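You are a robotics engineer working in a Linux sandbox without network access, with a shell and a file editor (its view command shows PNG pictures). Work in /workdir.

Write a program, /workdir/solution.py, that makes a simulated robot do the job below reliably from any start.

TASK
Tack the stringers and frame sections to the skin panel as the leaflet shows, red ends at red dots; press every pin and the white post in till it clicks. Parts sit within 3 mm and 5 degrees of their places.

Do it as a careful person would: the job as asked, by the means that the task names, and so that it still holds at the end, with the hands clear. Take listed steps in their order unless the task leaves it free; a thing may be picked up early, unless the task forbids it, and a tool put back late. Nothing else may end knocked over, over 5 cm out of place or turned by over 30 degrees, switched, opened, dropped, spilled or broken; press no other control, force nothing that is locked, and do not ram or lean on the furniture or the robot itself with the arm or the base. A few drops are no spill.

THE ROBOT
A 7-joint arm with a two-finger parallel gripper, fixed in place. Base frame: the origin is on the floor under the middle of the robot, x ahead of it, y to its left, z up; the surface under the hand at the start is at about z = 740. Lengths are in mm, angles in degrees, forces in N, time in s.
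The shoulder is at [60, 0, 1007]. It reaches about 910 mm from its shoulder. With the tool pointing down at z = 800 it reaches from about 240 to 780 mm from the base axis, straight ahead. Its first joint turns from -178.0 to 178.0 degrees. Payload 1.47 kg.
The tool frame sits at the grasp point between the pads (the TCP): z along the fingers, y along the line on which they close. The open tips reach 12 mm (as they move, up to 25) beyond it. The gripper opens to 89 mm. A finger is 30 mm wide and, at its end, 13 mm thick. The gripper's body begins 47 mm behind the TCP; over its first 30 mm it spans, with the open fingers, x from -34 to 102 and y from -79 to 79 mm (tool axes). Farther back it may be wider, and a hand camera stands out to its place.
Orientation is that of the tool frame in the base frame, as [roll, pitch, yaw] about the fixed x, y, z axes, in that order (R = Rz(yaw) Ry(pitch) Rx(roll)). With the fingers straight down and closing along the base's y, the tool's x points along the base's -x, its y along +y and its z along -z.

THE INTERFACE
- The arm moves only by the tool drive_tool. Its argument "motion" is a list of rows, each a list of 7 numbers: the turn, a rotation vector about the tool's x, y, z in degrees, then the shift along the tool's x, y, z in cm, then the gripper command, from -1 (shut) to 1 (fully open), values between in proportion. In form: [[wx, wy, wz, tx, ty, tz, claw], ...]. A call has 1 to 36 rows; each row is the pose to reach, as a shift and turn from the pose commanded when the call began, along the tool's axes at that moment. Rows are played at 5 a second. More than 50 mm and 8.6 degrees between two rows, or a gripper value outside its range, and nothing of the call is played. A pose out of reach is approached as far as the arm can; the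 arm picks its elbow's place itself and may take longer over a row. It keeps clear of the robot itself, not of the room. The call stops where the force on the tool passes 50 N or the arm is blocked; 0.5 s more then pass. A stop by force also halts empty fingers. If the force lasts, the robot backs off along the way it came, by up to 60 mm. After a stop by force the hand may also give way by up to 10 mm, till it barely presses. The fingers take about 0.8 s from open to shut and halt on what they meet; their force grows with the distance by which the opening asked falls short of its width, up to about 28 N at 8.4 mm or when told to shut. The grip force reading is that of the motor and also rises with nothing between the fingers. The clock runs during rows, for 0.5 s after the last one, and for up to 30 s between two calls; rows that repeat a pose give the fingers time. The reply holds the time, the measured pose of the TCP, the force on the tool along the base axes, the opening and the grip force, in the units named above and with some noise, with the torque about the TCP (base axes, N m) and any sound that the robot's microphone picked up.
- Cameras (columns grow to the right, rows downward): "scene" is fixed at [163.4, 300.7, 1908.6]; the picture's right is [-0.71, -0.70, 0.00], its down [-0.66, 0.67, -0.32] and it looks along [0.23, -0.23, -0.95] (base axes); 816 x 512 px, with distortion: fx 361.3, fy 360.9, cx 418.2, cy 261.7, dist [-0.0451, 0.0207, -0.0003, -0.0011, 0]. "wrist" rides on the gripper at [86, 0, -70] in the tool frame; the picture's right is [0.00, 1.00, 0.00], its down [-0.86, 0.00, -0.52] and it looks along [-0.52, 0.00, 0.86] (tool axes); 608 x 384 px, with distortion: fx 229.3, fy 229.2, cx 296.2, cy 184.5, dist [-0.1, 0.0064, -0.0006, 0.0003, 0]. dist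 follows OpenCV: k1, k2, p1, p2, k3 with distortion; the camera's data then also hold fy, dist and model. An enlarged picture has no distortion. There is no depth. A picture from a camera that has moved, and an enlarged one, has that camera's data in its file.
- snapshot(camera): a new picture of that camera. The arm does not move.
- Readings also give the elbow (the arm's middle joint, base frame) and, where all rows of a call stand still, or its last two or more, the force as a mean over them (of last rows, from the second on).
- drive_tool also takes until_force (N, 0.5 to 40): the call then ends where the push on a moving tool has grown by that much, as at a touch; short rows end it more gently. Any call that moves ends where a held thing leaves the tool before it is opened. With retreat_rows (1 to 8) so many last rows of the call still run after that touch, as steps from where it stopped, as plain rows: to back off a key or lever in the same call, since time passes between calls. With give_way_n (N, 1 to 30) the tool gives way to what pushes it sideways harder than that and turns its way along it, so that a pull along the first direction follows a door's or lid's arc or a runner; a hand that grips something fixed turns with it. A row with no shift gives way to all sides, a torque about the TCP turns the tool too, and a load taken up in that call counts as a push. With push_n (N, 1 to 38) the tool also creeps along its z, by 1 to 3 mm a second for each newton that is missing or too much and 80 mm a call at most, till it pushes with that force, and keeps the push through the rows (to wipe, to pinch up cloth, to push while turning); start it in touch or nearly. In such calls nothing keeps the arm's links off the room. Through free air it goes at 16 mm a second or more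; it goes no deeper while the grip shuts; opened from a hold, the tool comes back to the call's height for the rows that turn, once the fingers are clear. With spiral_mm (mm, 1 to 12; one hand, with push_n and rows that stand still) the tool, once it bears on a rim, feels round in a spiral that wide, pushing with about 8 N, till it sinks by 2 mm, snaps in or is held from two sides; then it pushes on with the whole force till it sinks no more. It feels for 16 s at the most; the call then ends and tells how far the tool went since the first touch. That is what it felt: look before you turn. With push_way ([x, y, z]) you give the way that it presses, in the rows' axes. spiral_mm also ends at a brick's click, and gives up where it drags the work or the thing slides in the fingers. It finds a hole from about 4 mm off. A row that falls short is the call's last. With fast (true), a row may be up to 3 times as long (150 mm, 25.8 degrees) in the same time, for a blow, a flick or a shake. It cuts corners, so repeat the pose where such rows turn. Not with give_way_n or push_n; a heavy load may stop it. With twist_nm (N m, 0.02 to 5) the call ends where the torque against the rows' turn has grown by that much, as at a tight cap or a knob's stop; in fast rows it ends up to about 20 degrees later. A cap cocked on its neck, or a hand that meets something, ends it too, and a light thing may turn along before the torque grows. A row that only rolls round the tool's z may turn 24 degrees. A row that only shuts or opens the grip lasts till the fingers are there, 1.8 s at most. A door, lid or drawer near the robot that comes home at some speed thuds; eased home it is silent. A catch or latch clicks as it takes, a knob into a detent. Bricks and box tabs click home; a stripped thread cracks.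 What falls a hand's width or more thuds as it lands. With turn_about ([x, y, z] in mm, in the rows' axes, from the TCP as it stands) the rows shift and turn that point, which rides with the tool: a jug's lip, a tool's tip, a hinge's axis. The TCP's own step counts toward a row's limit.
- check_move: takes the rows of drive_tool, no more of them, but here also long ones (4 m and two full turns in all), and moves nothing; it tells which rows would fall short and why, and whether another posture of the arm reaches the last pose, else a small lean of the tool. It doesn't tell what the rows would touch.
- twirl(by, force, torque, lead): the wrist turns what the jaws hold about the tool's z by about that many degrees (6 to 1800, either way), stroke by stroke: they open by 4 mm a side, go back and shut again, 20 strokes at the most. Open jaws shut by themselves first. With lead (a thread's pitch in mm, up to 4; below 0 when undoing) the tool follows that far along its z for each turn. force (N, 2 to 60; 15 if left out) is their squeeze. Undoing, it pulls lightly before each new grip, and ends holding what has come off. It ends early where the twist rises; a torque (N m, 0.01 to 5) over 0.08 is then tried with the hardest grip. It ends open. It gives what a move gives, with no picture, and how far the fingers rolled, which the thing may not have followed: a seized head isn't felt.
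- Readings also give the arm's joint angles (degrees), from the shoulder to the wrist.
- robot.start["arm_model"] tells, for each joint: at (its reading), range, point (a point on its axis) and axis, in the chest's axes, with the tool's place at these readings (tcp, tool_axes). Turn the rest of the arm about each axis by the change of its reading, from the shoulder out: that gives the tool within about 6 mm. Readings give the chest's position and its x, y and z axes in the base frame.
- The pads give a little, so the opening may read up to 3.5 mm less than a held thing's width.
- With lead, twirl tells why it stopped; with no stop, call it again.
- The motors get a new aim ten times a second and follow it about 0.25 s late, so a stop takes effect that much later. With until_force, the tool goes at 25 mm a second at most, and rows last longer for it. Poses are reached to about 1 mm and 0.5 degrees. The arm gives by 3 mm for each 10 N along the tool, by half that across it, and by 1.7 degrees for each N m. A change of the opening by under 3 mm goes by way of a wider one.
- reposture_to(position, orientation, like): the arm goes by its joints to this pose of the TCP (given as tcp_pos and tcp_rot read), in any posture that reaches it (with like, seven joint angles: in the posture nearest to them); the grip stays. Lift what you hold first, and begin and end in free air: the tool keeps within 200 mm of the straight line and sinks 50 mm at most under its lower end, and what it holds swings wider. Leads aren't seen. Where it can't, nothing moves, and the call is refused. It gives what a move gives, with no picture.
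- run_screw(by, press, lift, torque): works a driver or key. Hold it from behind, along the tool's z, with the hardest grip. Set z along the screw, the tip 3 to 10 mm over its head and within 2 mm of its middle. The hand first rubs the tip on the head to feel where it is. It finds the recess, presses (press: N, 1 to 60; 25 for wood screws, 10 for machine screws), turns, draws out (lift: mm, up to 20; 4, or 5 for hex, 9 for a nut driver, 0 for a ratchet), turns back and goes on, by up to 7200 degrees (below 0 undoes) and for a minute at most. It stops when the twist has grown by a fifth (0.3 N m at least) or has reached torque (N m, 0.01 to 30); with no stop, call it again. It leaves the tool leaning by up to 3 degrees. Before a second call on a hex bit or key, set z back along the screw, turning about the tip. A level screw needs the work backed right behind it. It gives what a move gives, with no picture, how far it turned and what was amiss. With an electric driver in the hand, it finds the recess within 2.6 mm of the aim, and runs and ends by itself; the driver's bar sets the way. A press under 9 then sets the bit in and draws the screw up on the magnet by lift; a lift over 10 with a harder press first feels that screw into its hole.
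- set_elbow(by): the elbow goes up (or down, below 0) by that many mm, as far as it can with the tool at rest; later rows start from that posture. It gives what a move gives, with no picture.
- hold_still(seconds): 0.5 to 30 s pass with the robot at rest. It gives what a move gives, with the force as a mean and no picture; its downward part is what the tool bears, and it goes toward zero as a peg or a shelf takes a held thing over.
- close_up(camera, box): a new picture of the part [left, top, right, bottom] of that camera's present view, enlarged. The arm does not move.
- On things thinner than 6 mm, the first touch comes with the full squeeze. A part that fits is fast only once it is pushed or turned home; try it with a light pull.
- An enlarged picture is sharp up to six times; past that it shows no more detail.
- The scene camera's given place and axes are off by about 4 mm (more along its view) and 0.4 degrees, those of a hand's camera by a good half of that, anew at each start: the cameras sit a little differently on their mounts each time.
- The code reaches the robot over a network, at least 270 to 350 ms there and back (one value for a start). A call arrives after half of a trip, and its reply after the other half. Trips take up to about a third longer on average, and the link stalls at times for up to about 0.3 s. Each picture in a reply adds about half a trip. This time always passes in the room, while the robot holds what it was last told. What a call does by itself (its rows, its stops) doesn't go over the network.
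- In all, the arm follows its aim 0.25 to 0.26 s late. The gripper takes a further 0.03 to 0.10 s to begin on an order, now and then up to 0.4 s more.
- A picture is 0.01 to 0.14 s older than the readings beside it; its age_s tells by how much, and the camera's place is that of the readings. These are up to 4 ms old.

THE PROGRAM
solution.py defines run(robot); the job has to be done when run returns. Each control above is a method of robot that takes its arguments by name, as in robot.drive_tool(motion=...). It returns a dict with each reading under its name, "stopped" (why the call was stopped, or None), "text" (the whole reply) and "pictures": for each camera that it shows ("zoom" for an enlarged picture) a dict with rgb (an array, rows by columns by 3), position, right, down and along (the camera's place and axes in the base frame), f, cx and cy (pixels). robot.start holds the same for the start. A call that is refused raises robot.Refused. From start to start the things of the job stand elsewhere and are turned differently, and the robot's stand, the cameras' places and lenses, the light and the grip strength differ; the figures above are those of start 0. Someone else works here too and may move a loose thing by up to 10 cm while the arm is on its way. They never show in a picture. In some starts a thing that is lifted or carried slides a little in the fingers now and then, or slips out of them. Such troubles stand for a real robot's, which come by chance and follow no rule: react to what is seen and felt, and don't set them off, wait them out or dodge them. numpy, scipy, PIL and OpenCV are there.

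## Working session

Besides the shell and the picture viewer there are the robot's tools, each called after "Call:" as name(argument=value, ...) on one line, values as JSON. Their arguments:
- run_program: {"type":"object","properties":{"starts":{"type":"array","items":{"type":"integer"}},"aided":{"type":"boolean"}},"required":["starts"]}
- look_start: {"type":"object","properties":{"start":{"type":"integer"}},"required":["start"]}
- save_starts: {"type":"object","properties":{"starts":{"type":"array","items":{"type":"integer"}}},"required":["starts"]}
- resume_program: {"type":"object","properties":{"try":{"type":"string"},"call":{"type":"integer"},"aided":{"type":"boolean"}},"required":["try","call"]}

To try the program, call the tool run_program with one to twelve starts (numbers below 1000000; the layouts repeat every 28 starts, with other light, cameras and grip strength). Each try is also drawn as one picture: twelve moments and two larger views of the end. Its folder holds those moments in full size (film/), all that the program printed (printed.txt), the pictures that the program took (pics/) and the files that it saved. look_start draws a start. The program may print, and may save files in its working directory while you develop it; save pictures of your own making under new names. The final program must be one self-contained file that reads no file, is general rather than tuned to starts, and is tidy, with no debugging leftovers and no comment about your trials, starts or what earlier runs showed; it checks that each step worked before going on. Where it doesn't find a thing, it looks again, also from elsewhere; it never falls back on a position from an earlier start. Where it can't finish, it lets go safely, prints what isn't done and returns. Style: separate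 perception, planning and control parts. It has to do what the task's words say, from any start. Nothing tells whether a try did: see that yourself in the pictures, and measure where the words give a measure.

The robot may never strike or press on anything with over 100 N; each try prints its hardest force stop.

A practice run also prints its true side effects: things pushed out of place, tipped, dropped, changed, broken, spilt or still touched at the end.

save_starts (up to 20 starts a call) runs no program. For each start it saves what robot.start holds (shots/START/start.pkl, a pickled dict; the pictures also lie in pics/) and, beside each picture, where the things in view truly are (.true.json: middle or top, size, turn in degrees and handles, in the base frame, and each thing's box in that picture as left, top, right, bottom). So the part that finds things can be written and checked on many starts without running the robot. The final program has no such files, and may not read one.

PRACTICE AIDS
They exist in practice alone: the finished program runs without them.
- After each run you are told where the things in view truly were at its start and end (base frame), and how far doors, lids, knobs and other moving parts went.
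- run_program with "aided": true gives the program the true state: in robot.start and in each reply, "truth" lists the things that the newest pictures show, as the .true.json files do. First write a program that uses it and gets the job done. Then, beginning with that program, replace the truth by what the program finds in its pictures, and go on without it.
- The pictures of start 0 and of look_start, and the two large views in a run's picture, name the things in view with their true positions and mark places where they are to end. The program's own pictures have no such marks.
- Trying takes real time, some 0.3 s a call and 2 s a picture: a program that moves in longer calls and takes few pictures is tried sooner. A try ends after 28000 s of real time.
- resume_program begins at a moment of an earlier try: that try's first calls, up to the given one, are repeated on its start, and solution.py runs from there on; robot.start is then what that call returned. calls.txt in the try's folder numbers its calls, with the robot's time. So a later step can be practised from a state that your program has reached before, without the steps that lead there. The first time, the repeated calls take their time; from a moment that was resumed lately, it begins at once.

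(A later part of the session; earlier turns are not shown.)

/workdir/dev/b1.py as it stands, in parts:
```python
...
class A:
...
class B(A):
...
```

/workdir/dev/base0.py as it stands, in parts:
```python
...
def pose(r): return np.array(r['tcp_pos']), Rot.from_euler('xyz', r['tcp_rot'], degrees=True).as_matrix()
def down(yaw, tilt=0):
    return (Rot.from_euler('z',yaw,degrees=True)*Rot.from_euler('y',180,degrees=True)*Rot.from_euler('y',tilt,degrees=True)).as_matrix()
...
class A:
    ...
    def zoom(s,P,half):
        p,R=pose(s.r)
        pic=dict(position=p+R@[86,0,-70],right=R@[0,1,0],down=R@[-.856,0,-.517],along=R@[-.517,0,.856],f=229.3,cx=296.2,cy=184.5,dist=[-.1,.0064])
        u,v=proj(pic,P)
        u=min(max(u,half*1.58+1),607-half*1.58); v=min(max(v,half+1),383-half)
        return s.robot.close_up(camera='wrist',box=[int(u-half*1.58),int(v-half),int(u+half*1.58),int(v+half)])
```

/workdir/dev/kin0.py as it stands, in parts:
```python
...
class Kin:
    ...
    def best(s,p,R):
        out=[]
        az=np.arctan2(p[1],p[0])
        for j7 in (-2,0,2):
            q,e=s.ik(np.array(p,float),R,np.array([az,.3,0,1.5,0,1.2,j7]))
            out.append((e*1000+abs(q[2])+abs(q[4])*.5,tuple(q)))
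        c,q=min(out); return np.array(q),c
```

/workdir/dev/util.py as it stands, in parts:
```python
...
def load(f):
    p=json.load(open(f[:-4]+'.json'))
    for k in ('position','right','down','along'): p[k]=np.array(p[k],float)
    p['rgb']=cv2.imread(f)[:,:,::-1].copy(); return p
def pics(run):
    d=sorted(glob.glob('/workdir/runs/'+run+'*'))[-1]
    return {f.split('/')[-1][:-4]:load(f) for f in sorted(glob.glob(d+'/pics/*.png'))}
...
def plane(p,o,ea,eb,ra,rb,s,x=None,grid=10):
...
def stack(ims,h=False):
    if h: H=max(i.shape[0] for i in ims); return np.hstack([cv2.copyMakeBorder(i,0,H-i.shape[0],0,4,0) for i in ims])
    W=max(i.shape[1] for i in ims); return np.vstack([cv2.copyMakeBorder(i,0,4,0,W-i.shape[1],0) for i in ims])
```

Call:
run_program(starts=[0], aided=true)

```text
start 0: the program ran to its end; ended at 67 s after 34 calls; force stops 0; side effects: none; picture: runs/008_start0/film.png
truly, at the start (base frame, mm): stringer middle [451.0, 167.0, 751.0], turned 0.0 degrees; frame section middle [476.0, -309.0, 760.0], turned -90.0 degrees; stringer middle [449.0, 230.0, 751.0], turned 1.0 degrees; frame section middle [476.0, -381.0, 760.0], turned -90.0 degrees; gold tack pin middle [277.0, 263.0, 746.0], turned 118.0 degrees; gold tack pin middle [353.0, 345.0, 746.0], turned 118.0 degrees; gold tack pin middle [303.0, 376.0, 746.0], turned 17.0 degrees; gold tack pin middle [393.0, 411.0, 746.0], turned 22.0 degrees; gold tack pin middle [574.0, 378.0, 746.0], turned -160.0 degrees; gold tack pin middle [262.0, 351.0, 746.0], turned -132.0 degrees; black tack pin middle [375.0, -495.0, 746.0], turned 63.0 degrees; black tack pin middle [281.0, -264.0, 746.0], turned -137.0 degrees; black tack pin middle [692.0, -465.0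, 746.0], turned 128.0 degrees; black tack pin middle [666.0, -324.0, 746.0], turned 35.0 degrees; black tack pin middle [666.0, -530.0, 746.0], turned 47.0 degrees; black tack pin middle [408.0, -593.0, 746.0], turned 164.0 degrees
truly, at the end (base frame, mm): stringer middle [451.0, 167.0, 751.0], turned 0.0 degrees; frame section middle [476.0, -309.0, 760.0], turned -90.0 degrees; stringer middle [449.0, 230.0, 751.0], turned 1.0 degrees; frame section middle [476.0, -381.0, 760.0], turned -90.0 degrees; gold tack pin middle [277.0, 263.0, 746.0], turned 118.0 degrees; gold tack pin middle [353.0, 345.0, 746.0], turned 118.0 degrees; gold tack pin middle [303.0, 376.0, 746.0], turned 17.0 degrees; gold tack pin middle [393.0, 411.0, 746.0], turned 22.0 degrees; gold tack pin middle [574.0, 378.0, 746.0], turned -160.0 degrees; gold tack pin middle [262.0, 351.0, 746.0], turned -132.0 degrees; black tack pin middle [375.0, -495.0, 746.0], turned 63.0 degrees; black tack pin middle [281.0, -264.0, 746.0], turned -137.0 degrees; black tack pin middle [692.0, -465.0, 746.0], turned 128.0 degrees; black tack pin middle [666.0, -324.0, 746.0], turned 35.0 degrees; black tack pin middle [666.0, -530.0, 746.0], turned 47.0 degrees; black tack pin middle [408.0, -593.0, 746.0], turned 164.0 degrees
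: 88.8 | finger_force: 0.1 | joint angles: [-37.4, 7.8, -3.2, 117.6, -37.2, 39.6, 75.5] | 
JUMP [-19.  34.  -8. 106. -41.  17.  67.] 0.49 1.6 time: 44.7 | tcp_pos: [643.7, -295.3, 811.6] | tcp_rot: [-179.9, -31.2, -55.0] | contact_force: [-0.2, 0.4, 0.4] | ft_torque: [-0.01, -0.02, 0.02] | finger_gap: 88.8 | finger_force: 0.1 | joint angles: [-20.7, 34.1, -6.3, 105.9, -42.9, 16.9, 68.9] | 
JUMP [ -9.  43.  -4.  84. -33.  60. 113.] 0.36 2.1 time: 48.2 | tcp_pos: [644.7, -229.2, 814.8] | tcp_rot: [-179.9, -31.0, -106.1] | contact_force: [0.4, 0.4, 0.4] | ft_torque: [-0.01, -0.02, 0.0] | finger_gap: 88.8 | finger_force: 0.0 | joint angles: [-6.8, 42.8, -6.8, 84.7, -31.1, 59.1, 112.0] | 
JUMP [ 51.  62.  -3.  50. -24.  85. 124.] 0.27 2.0 time: 51.4 | tcp_pos: [560.6, 413.2, 811.9] | tcp_rot: [179.8, -30.9, -70.0] | contact_force: [0.1, -0.1, -0.1] | ft_torque: [0.03, 0.05, -0.02] | finger_gap: 88.8 | finger_force: 0.2 | joint angles: [49.9, 61.7, -1.9, 49.8, -25.1, 85.2, 124.7] | 
JUMP [36. 42. -0. 81. -0. 57. 16.] 0.0 2.1 time: 55.4 | tcp_pos: [575.4, 378.4, 821.5] | tcp_rot: [179.9, -0.2, 19.9] | contact_force: [-0.3, -0.2, -0.3] | ft_torque: [0.02, 0.05, 0.03] | finger_gap: 88.8 | finger_force: 0.1 | joint angles: [35.1, 41.7, 1.7, 81.6, -1.5, 56.6, 17.2] | 
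GO [575.4 378.4 821.5] None time: 57.9 | tcp_pos: [575.4, 378.3, 821.3] | tcp_rot: [179.9, -0.1, 20.0] | contact_force: [0.2, 0.0, 0.1] | mean force: [0.03, -0.19, -0.03] | ft_torque: [-0.02, 0.0, 0.0] | finger_gap: 12.0 | finger_force: 0.1 | joint angles: [35.1, 41.7, 1.7, 81.6, -1.5, 56.6, 17.2] | 
JUMP [-87. -84.  69. 157.  -3. -70. 161.] 1.23 3.0 time: 61.9 | tcp_pos: [524.7, 107.6, 1180.5] | tcp_rot: [-71.3, -15.0, -90.0] | contact_force: [0.2, -0.7, 0.6] | ft_torque: [-0.02, 0.01, 0.02] | finger_gap: 12.0 | finger_force: 0.1 | joint angles: [-55.4, -5.8, 74.7, 154.4, 15.4, -80.4, 72.6] | 
GO [ 524.7  107.6 1180.5] None time: 63.6 | tcp_pos: [524.9, 107.9, 1180.7] | tcp_rot: [-71.2, -15.0, -89.9] | contact_force: [0.1, 0.1, 0.5] | mean force: [0.13, -0.13, -0.18] | ft_torque: [0.01, -0.01, -0.03] | finger_gap: 12.0 | finger_force: 0.0 | joint angles: [-55.4, -5.7, 74.7, 154.3, 15.4, -80.5, 72.5] | 
JUMP [ -96. -104.   60.  157.  -10.  -73.   95.] 1.14 2.4 time: 66.2 | tcp_pos: [524.9, 107.7, 1181.0] | tcp_rot: [40.0, -66.1, 142.6] | contact_force: [0.0, -0.2, 0.3] | ft_torque: [0.0, 0.01, 0.02] | finger_gap: 12.0 | finger_force: 0.0 | joint angles: [-71.5, -33.3, 80.4, 156.1, 11.6, -74.6, 12.0] |
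```

```bash
cd /workdir; python3 dev/sheet.py last 4 0.6 1-200
```

```text
(no output)
```

View /workdir/pics/sheet.png

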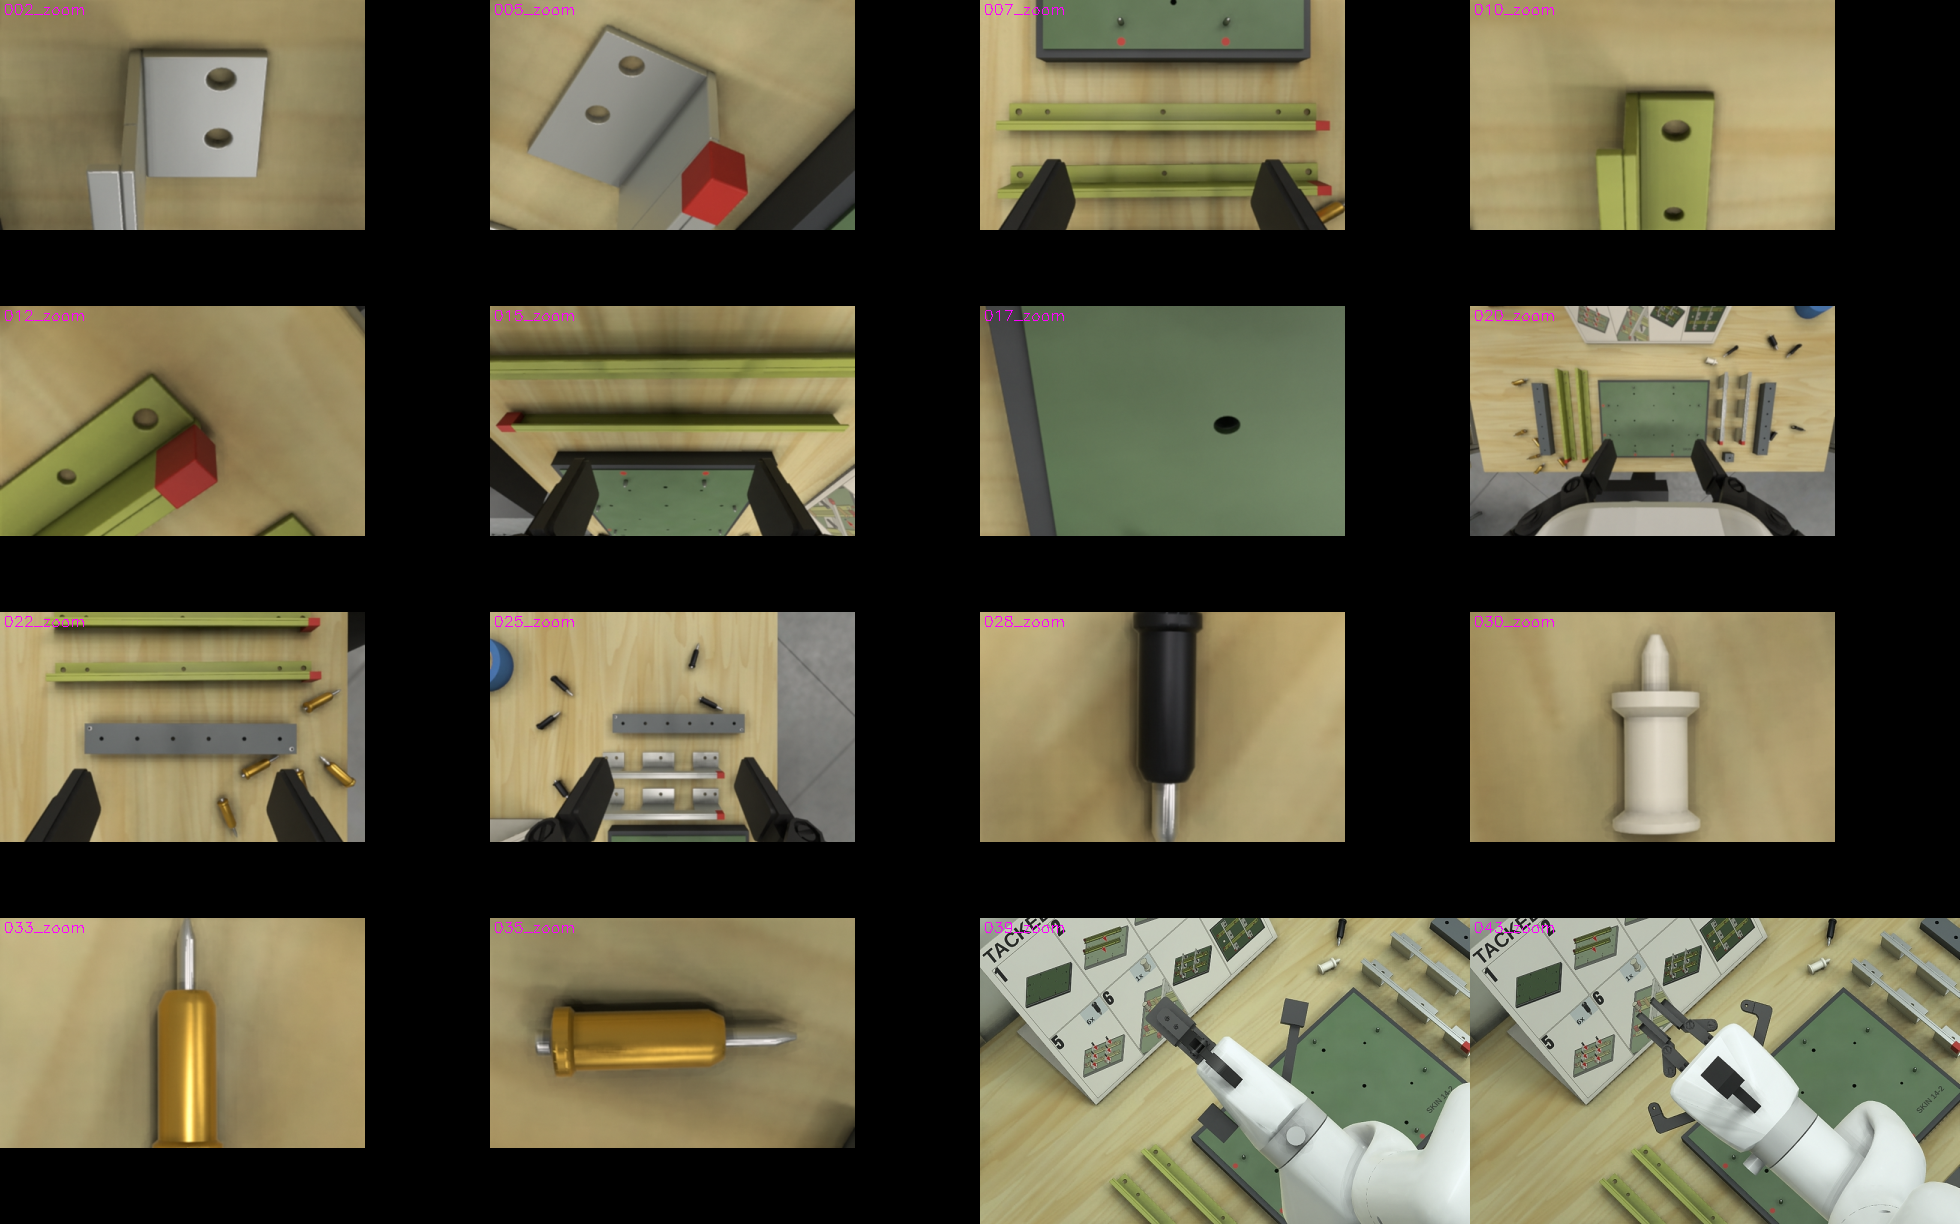

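```bash
cd /workdir/dev; cat > m1.py <<'E'
from util import *
x=np.load('cal0.npy'); A=pics('007'); B=pics('008')
ims=[plane(A['002_zoom'],[476,-309,742.5],[1,0,0],[0,-1,0],(-135,135),(-30,30),5,x),
plane(A['002_zoom'],[476,-309,780],[1,0,0],[0,-1,0],(-135,135),(-30,30),5,x),
plane(A['007_zoom'],[476,-381+11,740],[1,0,0],[0,0,-1],(-135,135),(-45,5),5,x),
plane(B['007_zoom'],[451,167,742],[1,0,0],[0,-1,0],(-170,170),(-20,20),4,x),
plane(B['007_zoom'],[451,167,762],[1,0,0],[0,-1,0],(-170,170),(-20,20),4,x)]
def pin(p,c,yaw):
    a=np.radians(yaw); return plane(p,c,[np.cos(a),np.sin(a),0],[np.sin(a),-np.cos(a),0],(-28,28),(-11,11),12,x,5)
ims+=[stack([pin(B['028_zoom'],[666,-324,746.3],35),pin(B['030_zoom'],[635,-265,749],164)],1),stack([pin(B['033_zoom'],[574,378,746.3],-160),pin(B['035_zoom'],[574,378,746.3],-160)],1)]
cv2.imwrite('../pics/a.png',stack(ims))
ims=[]
for k,rot,(i,j) in (('039_zoom',[-71.3,-15,-90],(2,0)),('043_zoom',[40,-66.1,142.6],(2,1))):
    R=Rot.from_euler('xyz',rot,degrees=True).as_matrix()
    ims.append(plane(B[k],[524.8,107.7,1180.8],R[:,i],-R[:,j],(-270,40),(-130,110),2.5,None,20))
cv2.imwrite('../pics/b.png',stack(ims,1))
E
python3 m1.py
```

```text
(no output)
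```

View /workdir/pics/a.png

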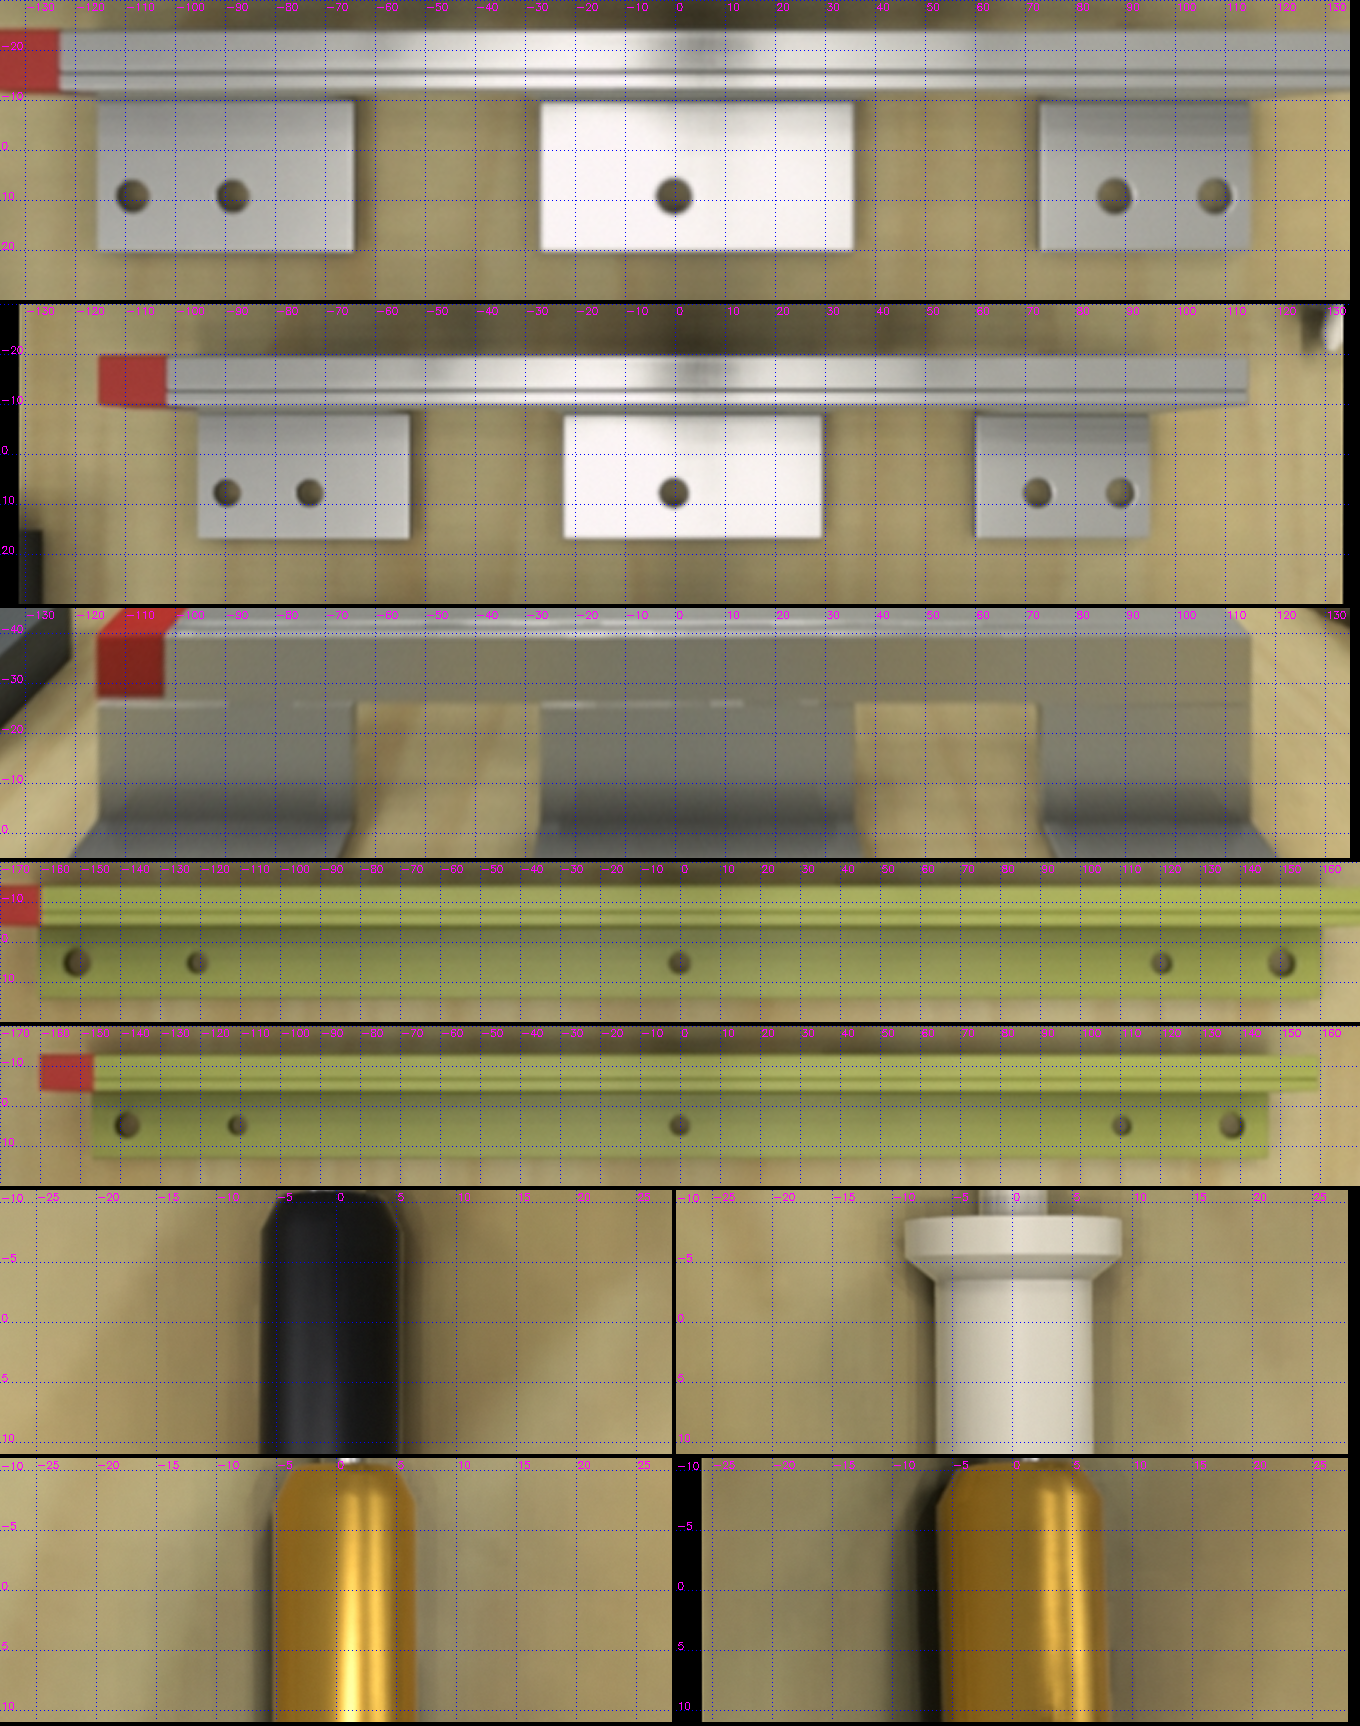

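View /workdir/pics/b.png

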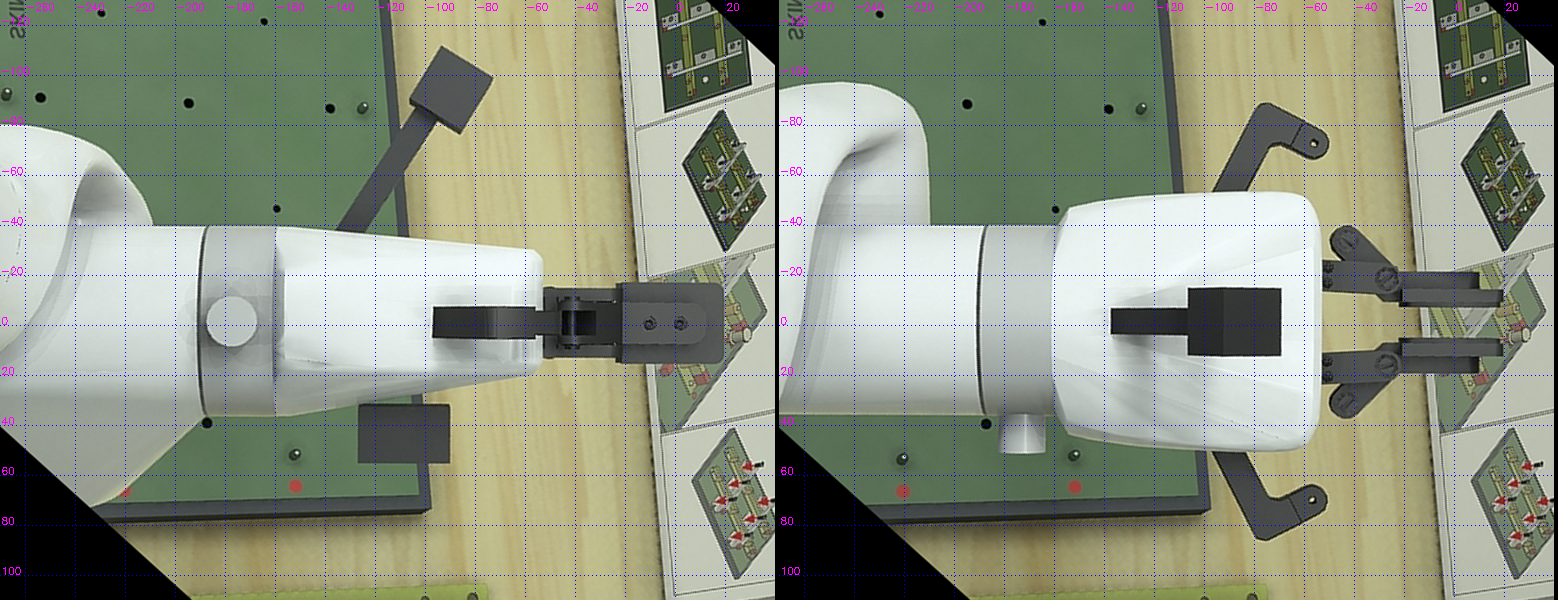

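```bash
cd /workdir/dev; cat > m1.py <<'E'
from util import *
x=np.load('cal0.npy'); A=pics('007'); B=pics('008'); C=pics('005')
def pin(p,c,yaw,t=0):
    a=np.radians(yaw+90); return plane(p,c,[np.cos(a),np.sin(a),-np.radians(t)],[np.sin(a),-np.cos(a),0],(-28,28),(-11,11),12,x,5)
ims=[stack([pin(B['028_zoom'],[666,-324,746.3],35,3),pin(B['030_zoom'],[635,-265,749],164)],1),stack([pin(B['033_zoom'],[574,378,746.3],-160,3),pin(B['035_zoom'],[574,378,746.3],-160,3)],1),pin(C['008_zoom'],[666,-324,746.3],35,3)]
o=[440.65,-73.17,740]
ims.append(plane(B['020_zoom'],o,[0,-1,0],[-1,0,0],(-700,700),(-450,260),.96,x,50))
o[2]=757
ims.append(stack([plane(B['022_zoom'],o,[1,0,0],[0,-1,0],(-130,150),(-400,-340),2.4,x,20),plane(B['025_zoom'],o,[1,0,0],[0,-1,0],(-130,150),(340,410),2.4,x,20)],1))
cv2.imwrite('../pics/a.png',stack(ims))
E
python3 m1.py
```

```text
(no output)
```

View /workdir/pics/a.png

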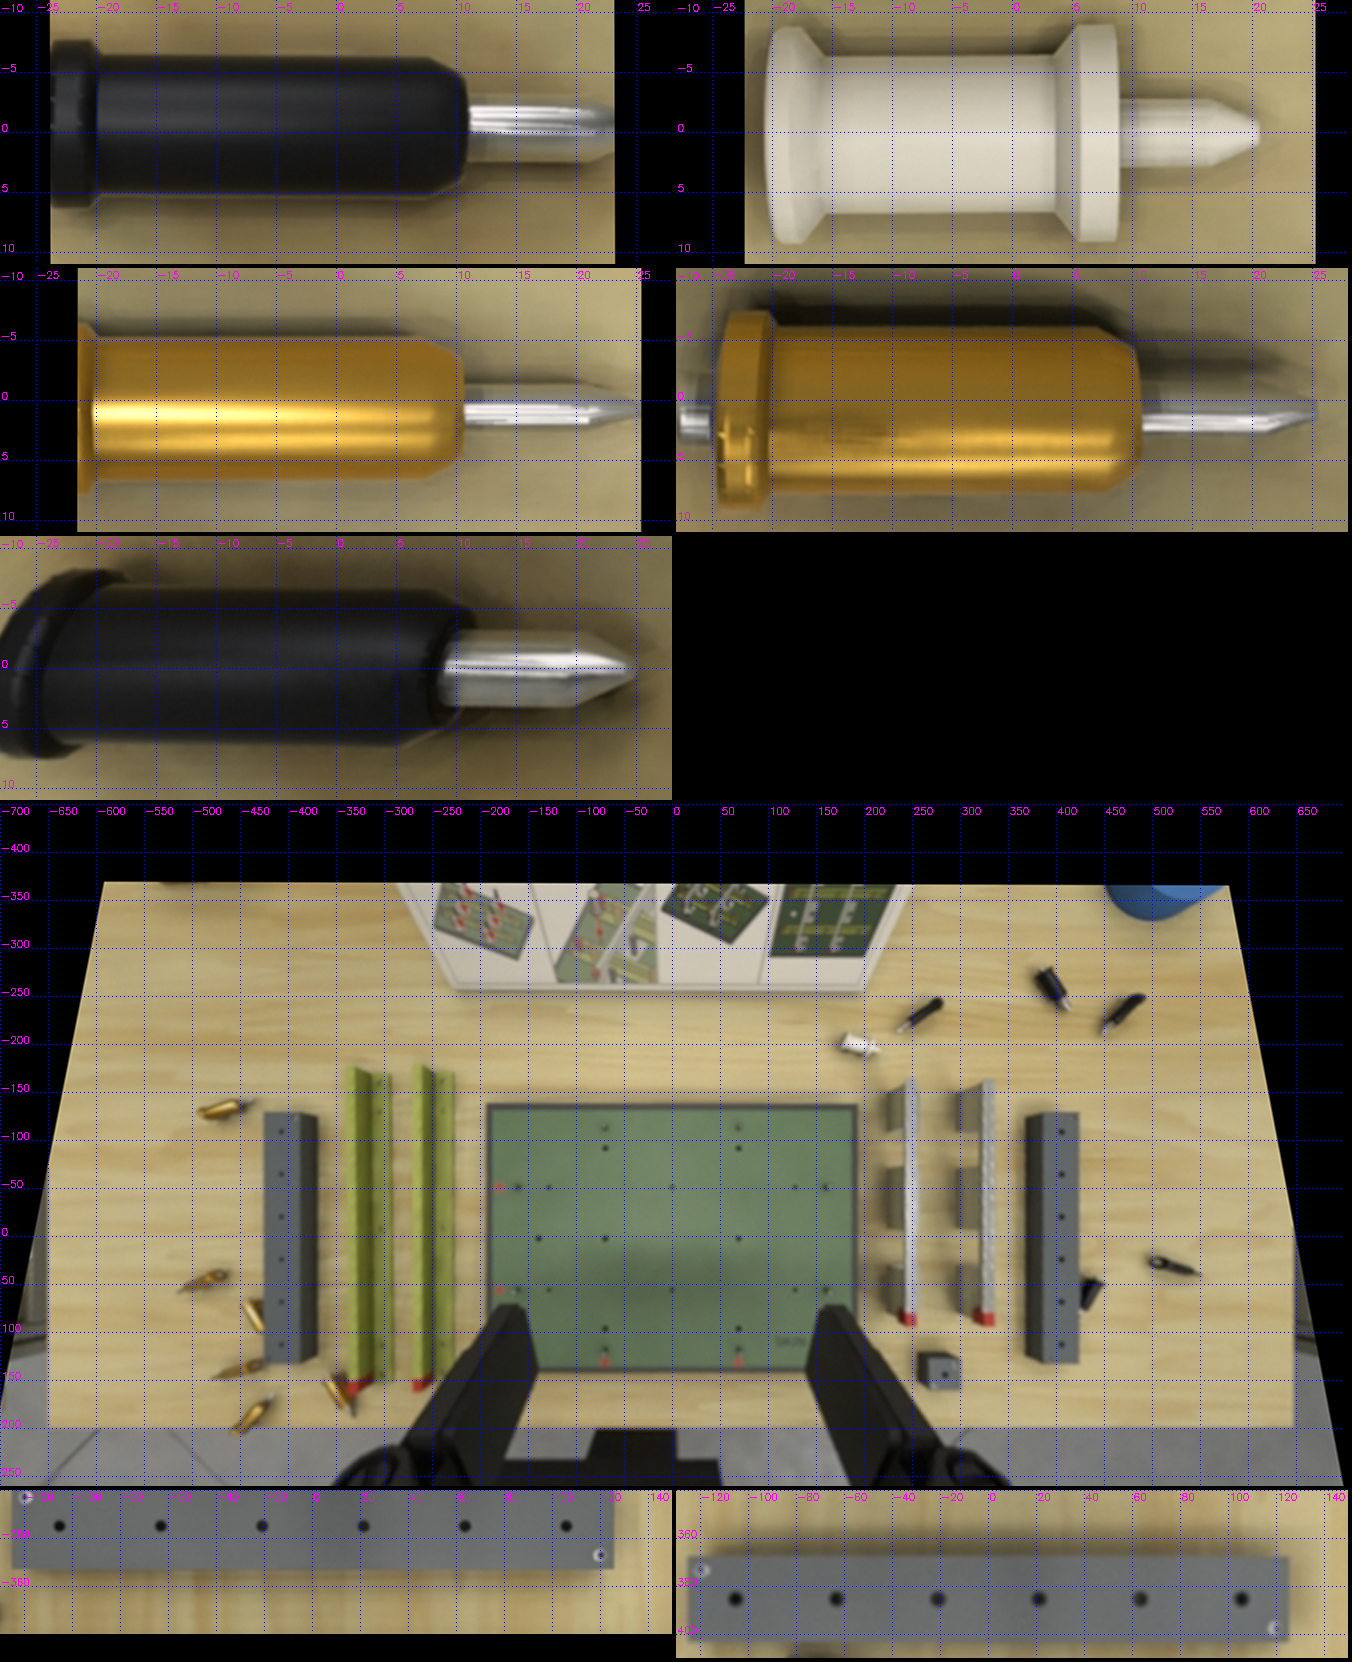

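```bash
cd /workdir
cat dev/kin0.py dev/base0.py > dev/b2.py; cat >> dev/b2.py <<'E'
def short(r):
    return ' | '.join(l for l in r['text'].split('\n') if not l.startswith(('elbow','chest','joint','time','ft_')))
class B(A):
    def __init__(s,robot): A.__init__(s,robot); s.k=Kin(robot.start); s.c=pose(s.r)
    def jump(s,p,R):
        q,c=s.k.best(p,R)
        s.r=s.robot.reposture_to(position=[float(x) for x in p],orientation=Rot.from_matrix(R).as_euler('xyz',degrees=True).tolist(),like=np.degrees(q).tolist())
        s.c=(np.array(p,float),R); s.rep('JUMP')
    def rep(s,t):
        p,R=pose(s.r); print(t,s.c[0].round(1),'err',(p-s.c[0]).round(1),Rot.from_matrix(R@s.c[1].T).as_rotvec(degrees=True).round(2),short(s.r))
    def go(s,p=None,R=None,gap=None,step=40,hold=1,**k):
        if gap is not None: s.g=max(-1,min(1,(gap+.3)/44.4-1))
        p0,R0=s.c
        if p is None: p=p0
        if R is None: R=R0
        d=R0.T@(np.array(p)-p0); w=Rot.from_matrix(R0.T@R).as_rotvec(degrees=True)
        n=int(max(np.linalg.norm(d)/step,np.linalg.norm(w)/8))+1
        rows=[[*(w*i/n),*(d*i/n/10),s.g] for i in range(1,n+1)]
        rows+=[rows[-1]]*hold
        s.r=s.robot.drive_tool(motion=[[float(x) for x in r] for r in rows],**k)
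        s.c=(np.array(p,float),R); s.rep('GO')
        if s.r['stopped'] or 'push_n' in k: s.c=pose(s.r)
    def up(s,dz,**k): s.go(s.c[0]+[0,0,dz],**k)
E
cat dev/b2.py > solution.py; cat >> solution.py <<'E'
def run(robot):
    a=B(robot)
    R=down(180,0)
    a.jump([451,175.5,830],R)
    for d in ([0,0,-20],[0,0,-10],[.3,0,0],[.3,0,0],[-.3,0,0],[-.3,0,0],[0,.3,0],[0,-.3,0],[0,0,10],[30,0,0],[-30,0,0],[0,30,0],[0,-30,0]):
        a.go(a.c[0]+d)
    a.go(gap=30)
    a.go([451,175.5,771],step=15)
    a.go(gap=0,hold=3)
    a.up(40,step=15)
    robot.snapshot(camera='wrist')
    a.zoom([451+150,162,782],32)
    a.zoom([451,162,782],32)
    R=down(90,0)
    a.up(40)
    a.go([440.65+50+13.75,-73.17,840],R)
    a.go([440.65+50+13.75,-73.17,771+22+16],R,step=15)
    robot.snapshot(camera='wrist')
    a.zoom([490.65,-73.17+150,772],32)
    a.go([440.65+50+13.75,-73.17,771+22-3],R,step=2,until_force=6)
    a.zoom([490.65,-73.17+150,765],32)
    a.go(gap=30,hold=2)
    a.up(60)
    a.zoom([490.65,-73.17+150,765],32)
E
```

```text
(no output)
```

Call:
run_program(starts=[0], aided=true)

```text
start 0: the program ran to its end; ended at 43 s after 31 calls; force stops 0; side effects: none; picture: runs/009_start0/film.png
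truly, at the start (base frame, mm): stringer middle [451.0, 167.0, 751.0], turned 0.0 degrees; frame section middle [476.0, -309.0, 760.0], turned -90.0 degrees; stringer middle [449.0, 230.0, 751.0], turned 1.0 degrees; frame section middle [476.0, -381.0, 760.0], turned -90.0 degrees; gold tack pin middle [277.0, 263.0, 746.0], turned 118.0 degrees; gold tack pin middle [353.0, 345.0, 746.0], turned 118.0 degrees; gold tack pin middle [303.0, 376.0, 746.0], turned 17.0 degrees; gold tack pin middle [393.0, 411.0, 746.0], turned 22.0 degrees; gold tack pin middle [574.0, 378.0, 746.0], turned -160.0 degrees; gold tack pin middle [262.0, 351.0, 746.0], turned -132.0 degrees; black tack pin middle [375.0, -495.0, 746.0], turned 63.0 degrees; black tack pin middle [281.0, -264.0, 746.0], turned -137.0 degrees; black tack pin middle [692.0, -465.0, 746.0], turned 128.0 degrees; black tack pin middle [666.0, -324.0, 746.0], turned 35.0 degrees; black tack pin middle [666.0, -530.0, 746.0], turned 47.0 degrees; black tack pin middle [408.0, -593.0, 746.0], turned 164.0 degrees
truly, at the end (base frame, mm): stringer middle [495.0, -73.0, 773.0], turned -90.0 degrees; stringer middle [449.0, 230.0, 751.0], turned 1.0 degrees; frame section middle [476.0, -381.0, 760.0], turned -90.0 degrees; gold tack pin middle [277.0, 263.0, 746.0], turned 118.0 degrees; gold tack pin middle [353.0, 345.0, 746.0], turned 118.0 degrees; gold tack pin middle [303.0, 376.0, 746.0], turned 17.0 degrees; gold tack pin middle [393.0, 411.0, 746.0], turned 22.0 degrees; gold tack pin middle [574.0, 378.0, 746.0], turned -160.0 degrees; gold tack pin middle [262.0, 351.0, 746.0], turned -132.0 degrees; black tack pin middle [375.0, -495.0, 746.0], turned 63.0 degrees; black tack pin middle [692.0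, -465.0, 746.0], turned 128.0 degrees; black tack pin middle [666.0, -324.0, 746.0], turned 35.0 degrees; black tack pin middle [666.0, -530.0, 746.0], turned 47.0 degrees; black tack pin middle [408.0, -593.0, 746.0], turned 164.0 degrees; skin panel leaflet middle [789.0, -59.0, 873.0], turned -90.0 degrees
_rot: [179.9, -0.1, -0.1] | contact_force: [0.5, -0.4, 0.4] | finger_gap: 88.8 | finger_force: 0.1
GO [451.  175.5 810. ] err [ 0.8 -0.8  0.5] [-0.1 -0.1 -0.1] tcp_pos: [451.8, 174.7, 810.5] | tcp_rot: [179.9, -0.1, -0.1] | contact_force: [-0.2, -0.3, -0.6] | finger_gap: 88.8 | finger_force: 0.0
GO [451.  175.5 810. ] err [ 0.7 -0.3  0.4] [-0.1 -0.1 -0.1] tcp_pos: [451.7, 175.2, 810.4] | tcp_rot: [179.9, -0.1, -0.1] | contact_force: [-0.3, 0.3, 0.5] | mean force: [0.12, -0.02, -0.21] | finger_gap: 30.4 | finger_force: 0.0
GO [451.  175.5 771. ] err [0.  0.3 0.3] [-0.1 -0.1 -0.1] tcp_pos: [451.0, 175.8, 771.3] | tcp_rot: [179.9, -0.1, -0.1] | contact_force: [-0.4, -0.1, 0.0] | finger_gap: 30.4 | finger_force: 0.1
GO [451.  175.5 771. ] err [0.4 0.4 1. ] [-0.2 -0.1 -0.1] tcp_pos: [451.4, 175.9, 772.0] | tcp_rot: [179.8, -0.1, -0.1] | contact_force: [0.3, -1.2, 2.0] | mean force: [0.31, -0.11, 0.79] | finger_gap: 8.9 | finger_force: 28.1
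GO [451.  175.5 811. ] err [-0.6 -0.1 -0.2] [-0.1 -0.1 -0.1] tcp_pos: [450.4, 175.4, 810.8] | tcp_rot: [179.9, -0.1, -0.1] | contact_force: [-0.7, 0.1, -1.2] | finger_gap: 8.9 | finger_force: 27.7
GO [451.  175.5 851. ] err [-0.2 -0.6  0.3] [-0.1 -0.1 -0.1] tcp_pos: [450.8, 174.9, 851.3] | tcp_rot: [179.9, -0.1, -0.1] | contact_force: [-0.5, -0.5, -1.1] | finger_gap: 8.9 | finger_force: 28.1
GO [504.4 -73.2 840. ] err [0.4 0.4 0.4] [ 0.  -0.1  0.1] tcp_pos: [504.8, -72.8, 840.4] | tcp_rot: [-179.9, 0.0, -89.9] | contact_force: [0.1, -0.1, -1.1] | finger_gap: 8.9 | finger_force: 27.4
GO [504.4 -73.2 809. ] err [ 0.3  0.9 -0.1] [ 0.1 -0.1  0.2] tcp_pos: [504.7, -72.3, 808.9] | tcp_rot: [-179.9, 0.1, -89.8] | contact_force: [0.5, 0.0, -1.4] | finger_gap: 8.9 | finger_force: 27.8
GO [504.4 -73.2 790. ] err [-0.1  0.1  4.3] [-0.   0.1  0. ] tcp_pos: [504.3, -73.1, 794.3] | tcp_rot: [179.9, 0.0, -90.0] | contact_force: [-0.6, 0.4, 1.5] | finger_gap: 8.9 | finger_force: 28.0 | stopped in row 11: the force on the tool changed by as much as was asked; the commanded pose now lies on the row's line, as far along as the tool got
GO [504.3 -73.1 794.3] err [-0.2  0.   0.1] [0. 0. 0.] tcp_pos: [504.1, -73.1, 794.4] | tcp_rot: [179.9, 0.0, -90.0] | contact_force: [0.3, 0.7, -0.2] | mean force: [-0.07, -0.08, -0.03] | finger_gap: 30.2 | finger_force: 0.1
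GO [504.3 -73.1 854.3] err [-0.7 -0.1  0.1] [0. 0. 0.] tcp_pos: [503.6, -73.2, 854.4] | tcp_rot: [179.9, 0.0, -90.0] | contact_force: [0.6, 0.7, -0.5] | finger_gap: 30.2 | finger_force: 0.0
```

```bash
cd /workdir; d=$(ls -d runs/* | tail -1); head -16 $d/printed.txt | cut -c1-90; python3 dev/sheet.py last 4 0.7 1-200
```

```text
JUMP [451.  175.5 830. ] err [-0.1  0.6  0.3] [-0.  -0.1 -0.2] tcp_pos: [450.9, 176.1, 830
GO [451.  175.5 810. ] err [ 0.  -0.3 -0.2] [-0.1 -0.1 -0.1] tcp_pos: [451.0, 175.2, 809.8
GO [451.  175.5 800. ] err [ 0.2  0.  -0.4] [-0.1 -0.1 -0.1] tcp_pos: [451.2, 175.5, 799.6
GO [451.3 175.5 800. ] err [-0.2 -0.1 -0.5] [-0.1 -0.1 -0.1] tcp_pos: [451.1, 175.4, 799.5
GO [451.6 175.5 800. ] err [-0.6 -0.1 -0.5] [-0.1 -0.1 -0.1] tcp_pos: [451.0, 175.4, 799.5
GO [451.3 175.5 800. ] err [-0.3  0.  -0.5] [-0.1 -0.1 -0.1] tcp_pos: [451.0, 175.5, 799.5
GO [451.  175.5 800. ] err [ 0.  -0.1 -0.5] [-0.1 -0.1 -0.1] tcp_pos: [451.0, 175.4, 799.5
GO [451.  175.8 800. ] err [ 0.  -0.3 -0.5] [-0.1 -0.1 -0.1] tcp_pos: [451.0, 175.5, 799.5
GO [451.  175.5 800. ] err [ 0.  -0.1 -0.5] [-0.1 -0.1 -0.1] tcp_pos: [451.0, 175.4, 799.5
GO [451.  175.5 810. ] err [-0.1  0.   0. ] [-0.1 -0.1 -0.1] tcp_pos: [450.9, 175.5, 810.0
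GO [481.  175.5 810. ] err [ 0.3 -0.1 -0.2] [-0.1  0.  -0.1] tcp_pos: [481.3, 175.4, 809.8
GO [451.  175.5 810. ] err [ 0.  -0.1  0. ] [-0.1 -0.1 -0.1] tcp_pos: [451.0, 175.4, 810.0
GO [451.  205.5 810. ] err [0.  0.4 0.8] [-0.1 -0.1 -0.1] tcp_pos: [451.0, 205.9, 810.8] |
GO [451.  175.5 810. ] err [ 0.8 -0.8  0.5] [-0.1 -0.1 -0.1] tcp_pos: [451.8, 174.7, 810.5
GO [451.  175.5 810. ] err [ 0.7 -0.3  0.4] [-0.1 -0.1 -0.1] tcp_pos: [451.7, 175.2, 810.4
GO [451.  175.5 771. ] err [0.  0.3 0.3] [-0.1 -0.1 -0.1] tcp_pos: [451.0, 175.8, 771.3] |
```

View /workdir/pics/sheet.png

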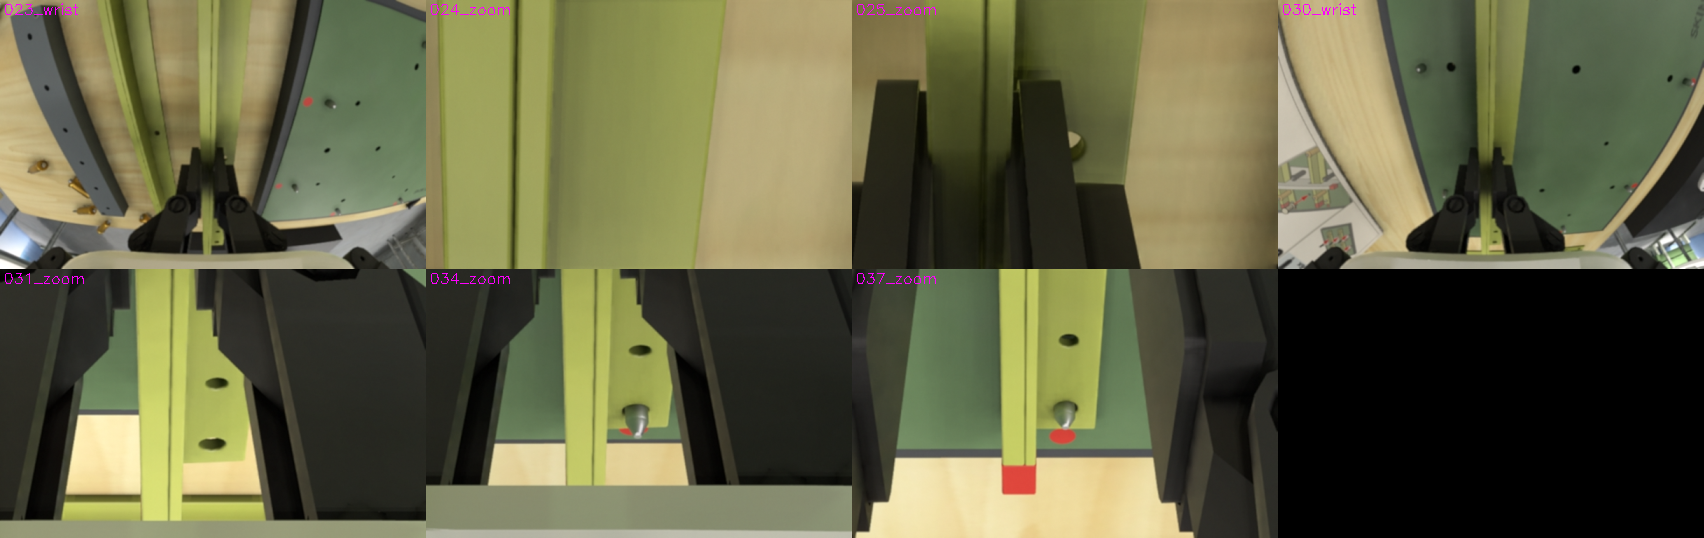

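```bash
cd /workdir; cat >> dev/b2.py <<'E'
def unit(deg): return np.array([np.cos(np.radians(deg)),np.sin(np.radians(deg)),0])
def pick(a,c,yaw,th,sc,gap=26):
    d=unit(yaw+90); R=down(yaw+270,th); c=np.array(c,float)
    corner=c+d*sc; corner[2]=740.7
    p=corner-R@[-15,0,25.1]
    a.go(gap=gap)
    a.jump(p+[0,0,70],R)
    a.go(p+[0,0,15]); a.go(p,step=5,until_force=4)
    a.go(p,gap=0,hold=3)
    P,Rm=pose(a.r); ax=d*np.cos(.04)+[0,0,-.04]
    tip=Rm.T@(c+25*ax-P); tip[1]=0; ax=Rm.T@ax; ax[1]=0; ax/=np.linalg.norm(ax)
    print('tip',tip,ax)
    a.up(20,step=10)
    a.zoom(pose(a.r)[0]+Rm@(tip-25*ax),55)
    a.up(70)
    return tip,ax
E
cat dev/b2.py > solution.py; cat >> solution.py <<'E'
def run(robot):
    a=B(robot); a.g=-.3
    a.up(50)
    tip,ax=pick(a,[574.4,378.2,746.2],-160,58,-8)
    t=-np.degrees(np.arctan2(ax[0],ax[2])); R=down(-30,t); print(t,R@ax)
    H=np.array([490.65,-73.17+120,765])
    a.jump(H+[0,0,60]-R@tip,R)
    a.go(H+[0,0,5]-R@tip,step=20)
    a.zoom(H+[0,0,15],55)
    for i in range(12):
        a.go(H+[0,0,1-i*1.2]-R@tip,hold=2)
        if a.r['contact_force'][2]>8: break
    a.zoom(H+[0,0,15],55)
    a.go(gap=20,hold=3)
    a.zoom(H+[0,0,15],55)
    a.up(50,step=10)
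    a.zoom(H+[0,0,15],55)
    R=down(90,0)
    a.go(gap=0)
    a.jump(H+[0,0,100],R)
    a.zoom(H+[0,0,15],55)
    a.go(H+[0,0,75],step=10)
    a.go(H+[0,0,55],step=1,until_force=2)
    for i in range(12):
        a.up(-1.2,hold=2)
        if a.r['contact_force'][2]>32: break
    a.up(40)
    a.zoom(H+[0,0,15],55)
E
```

```text
(no output)
```

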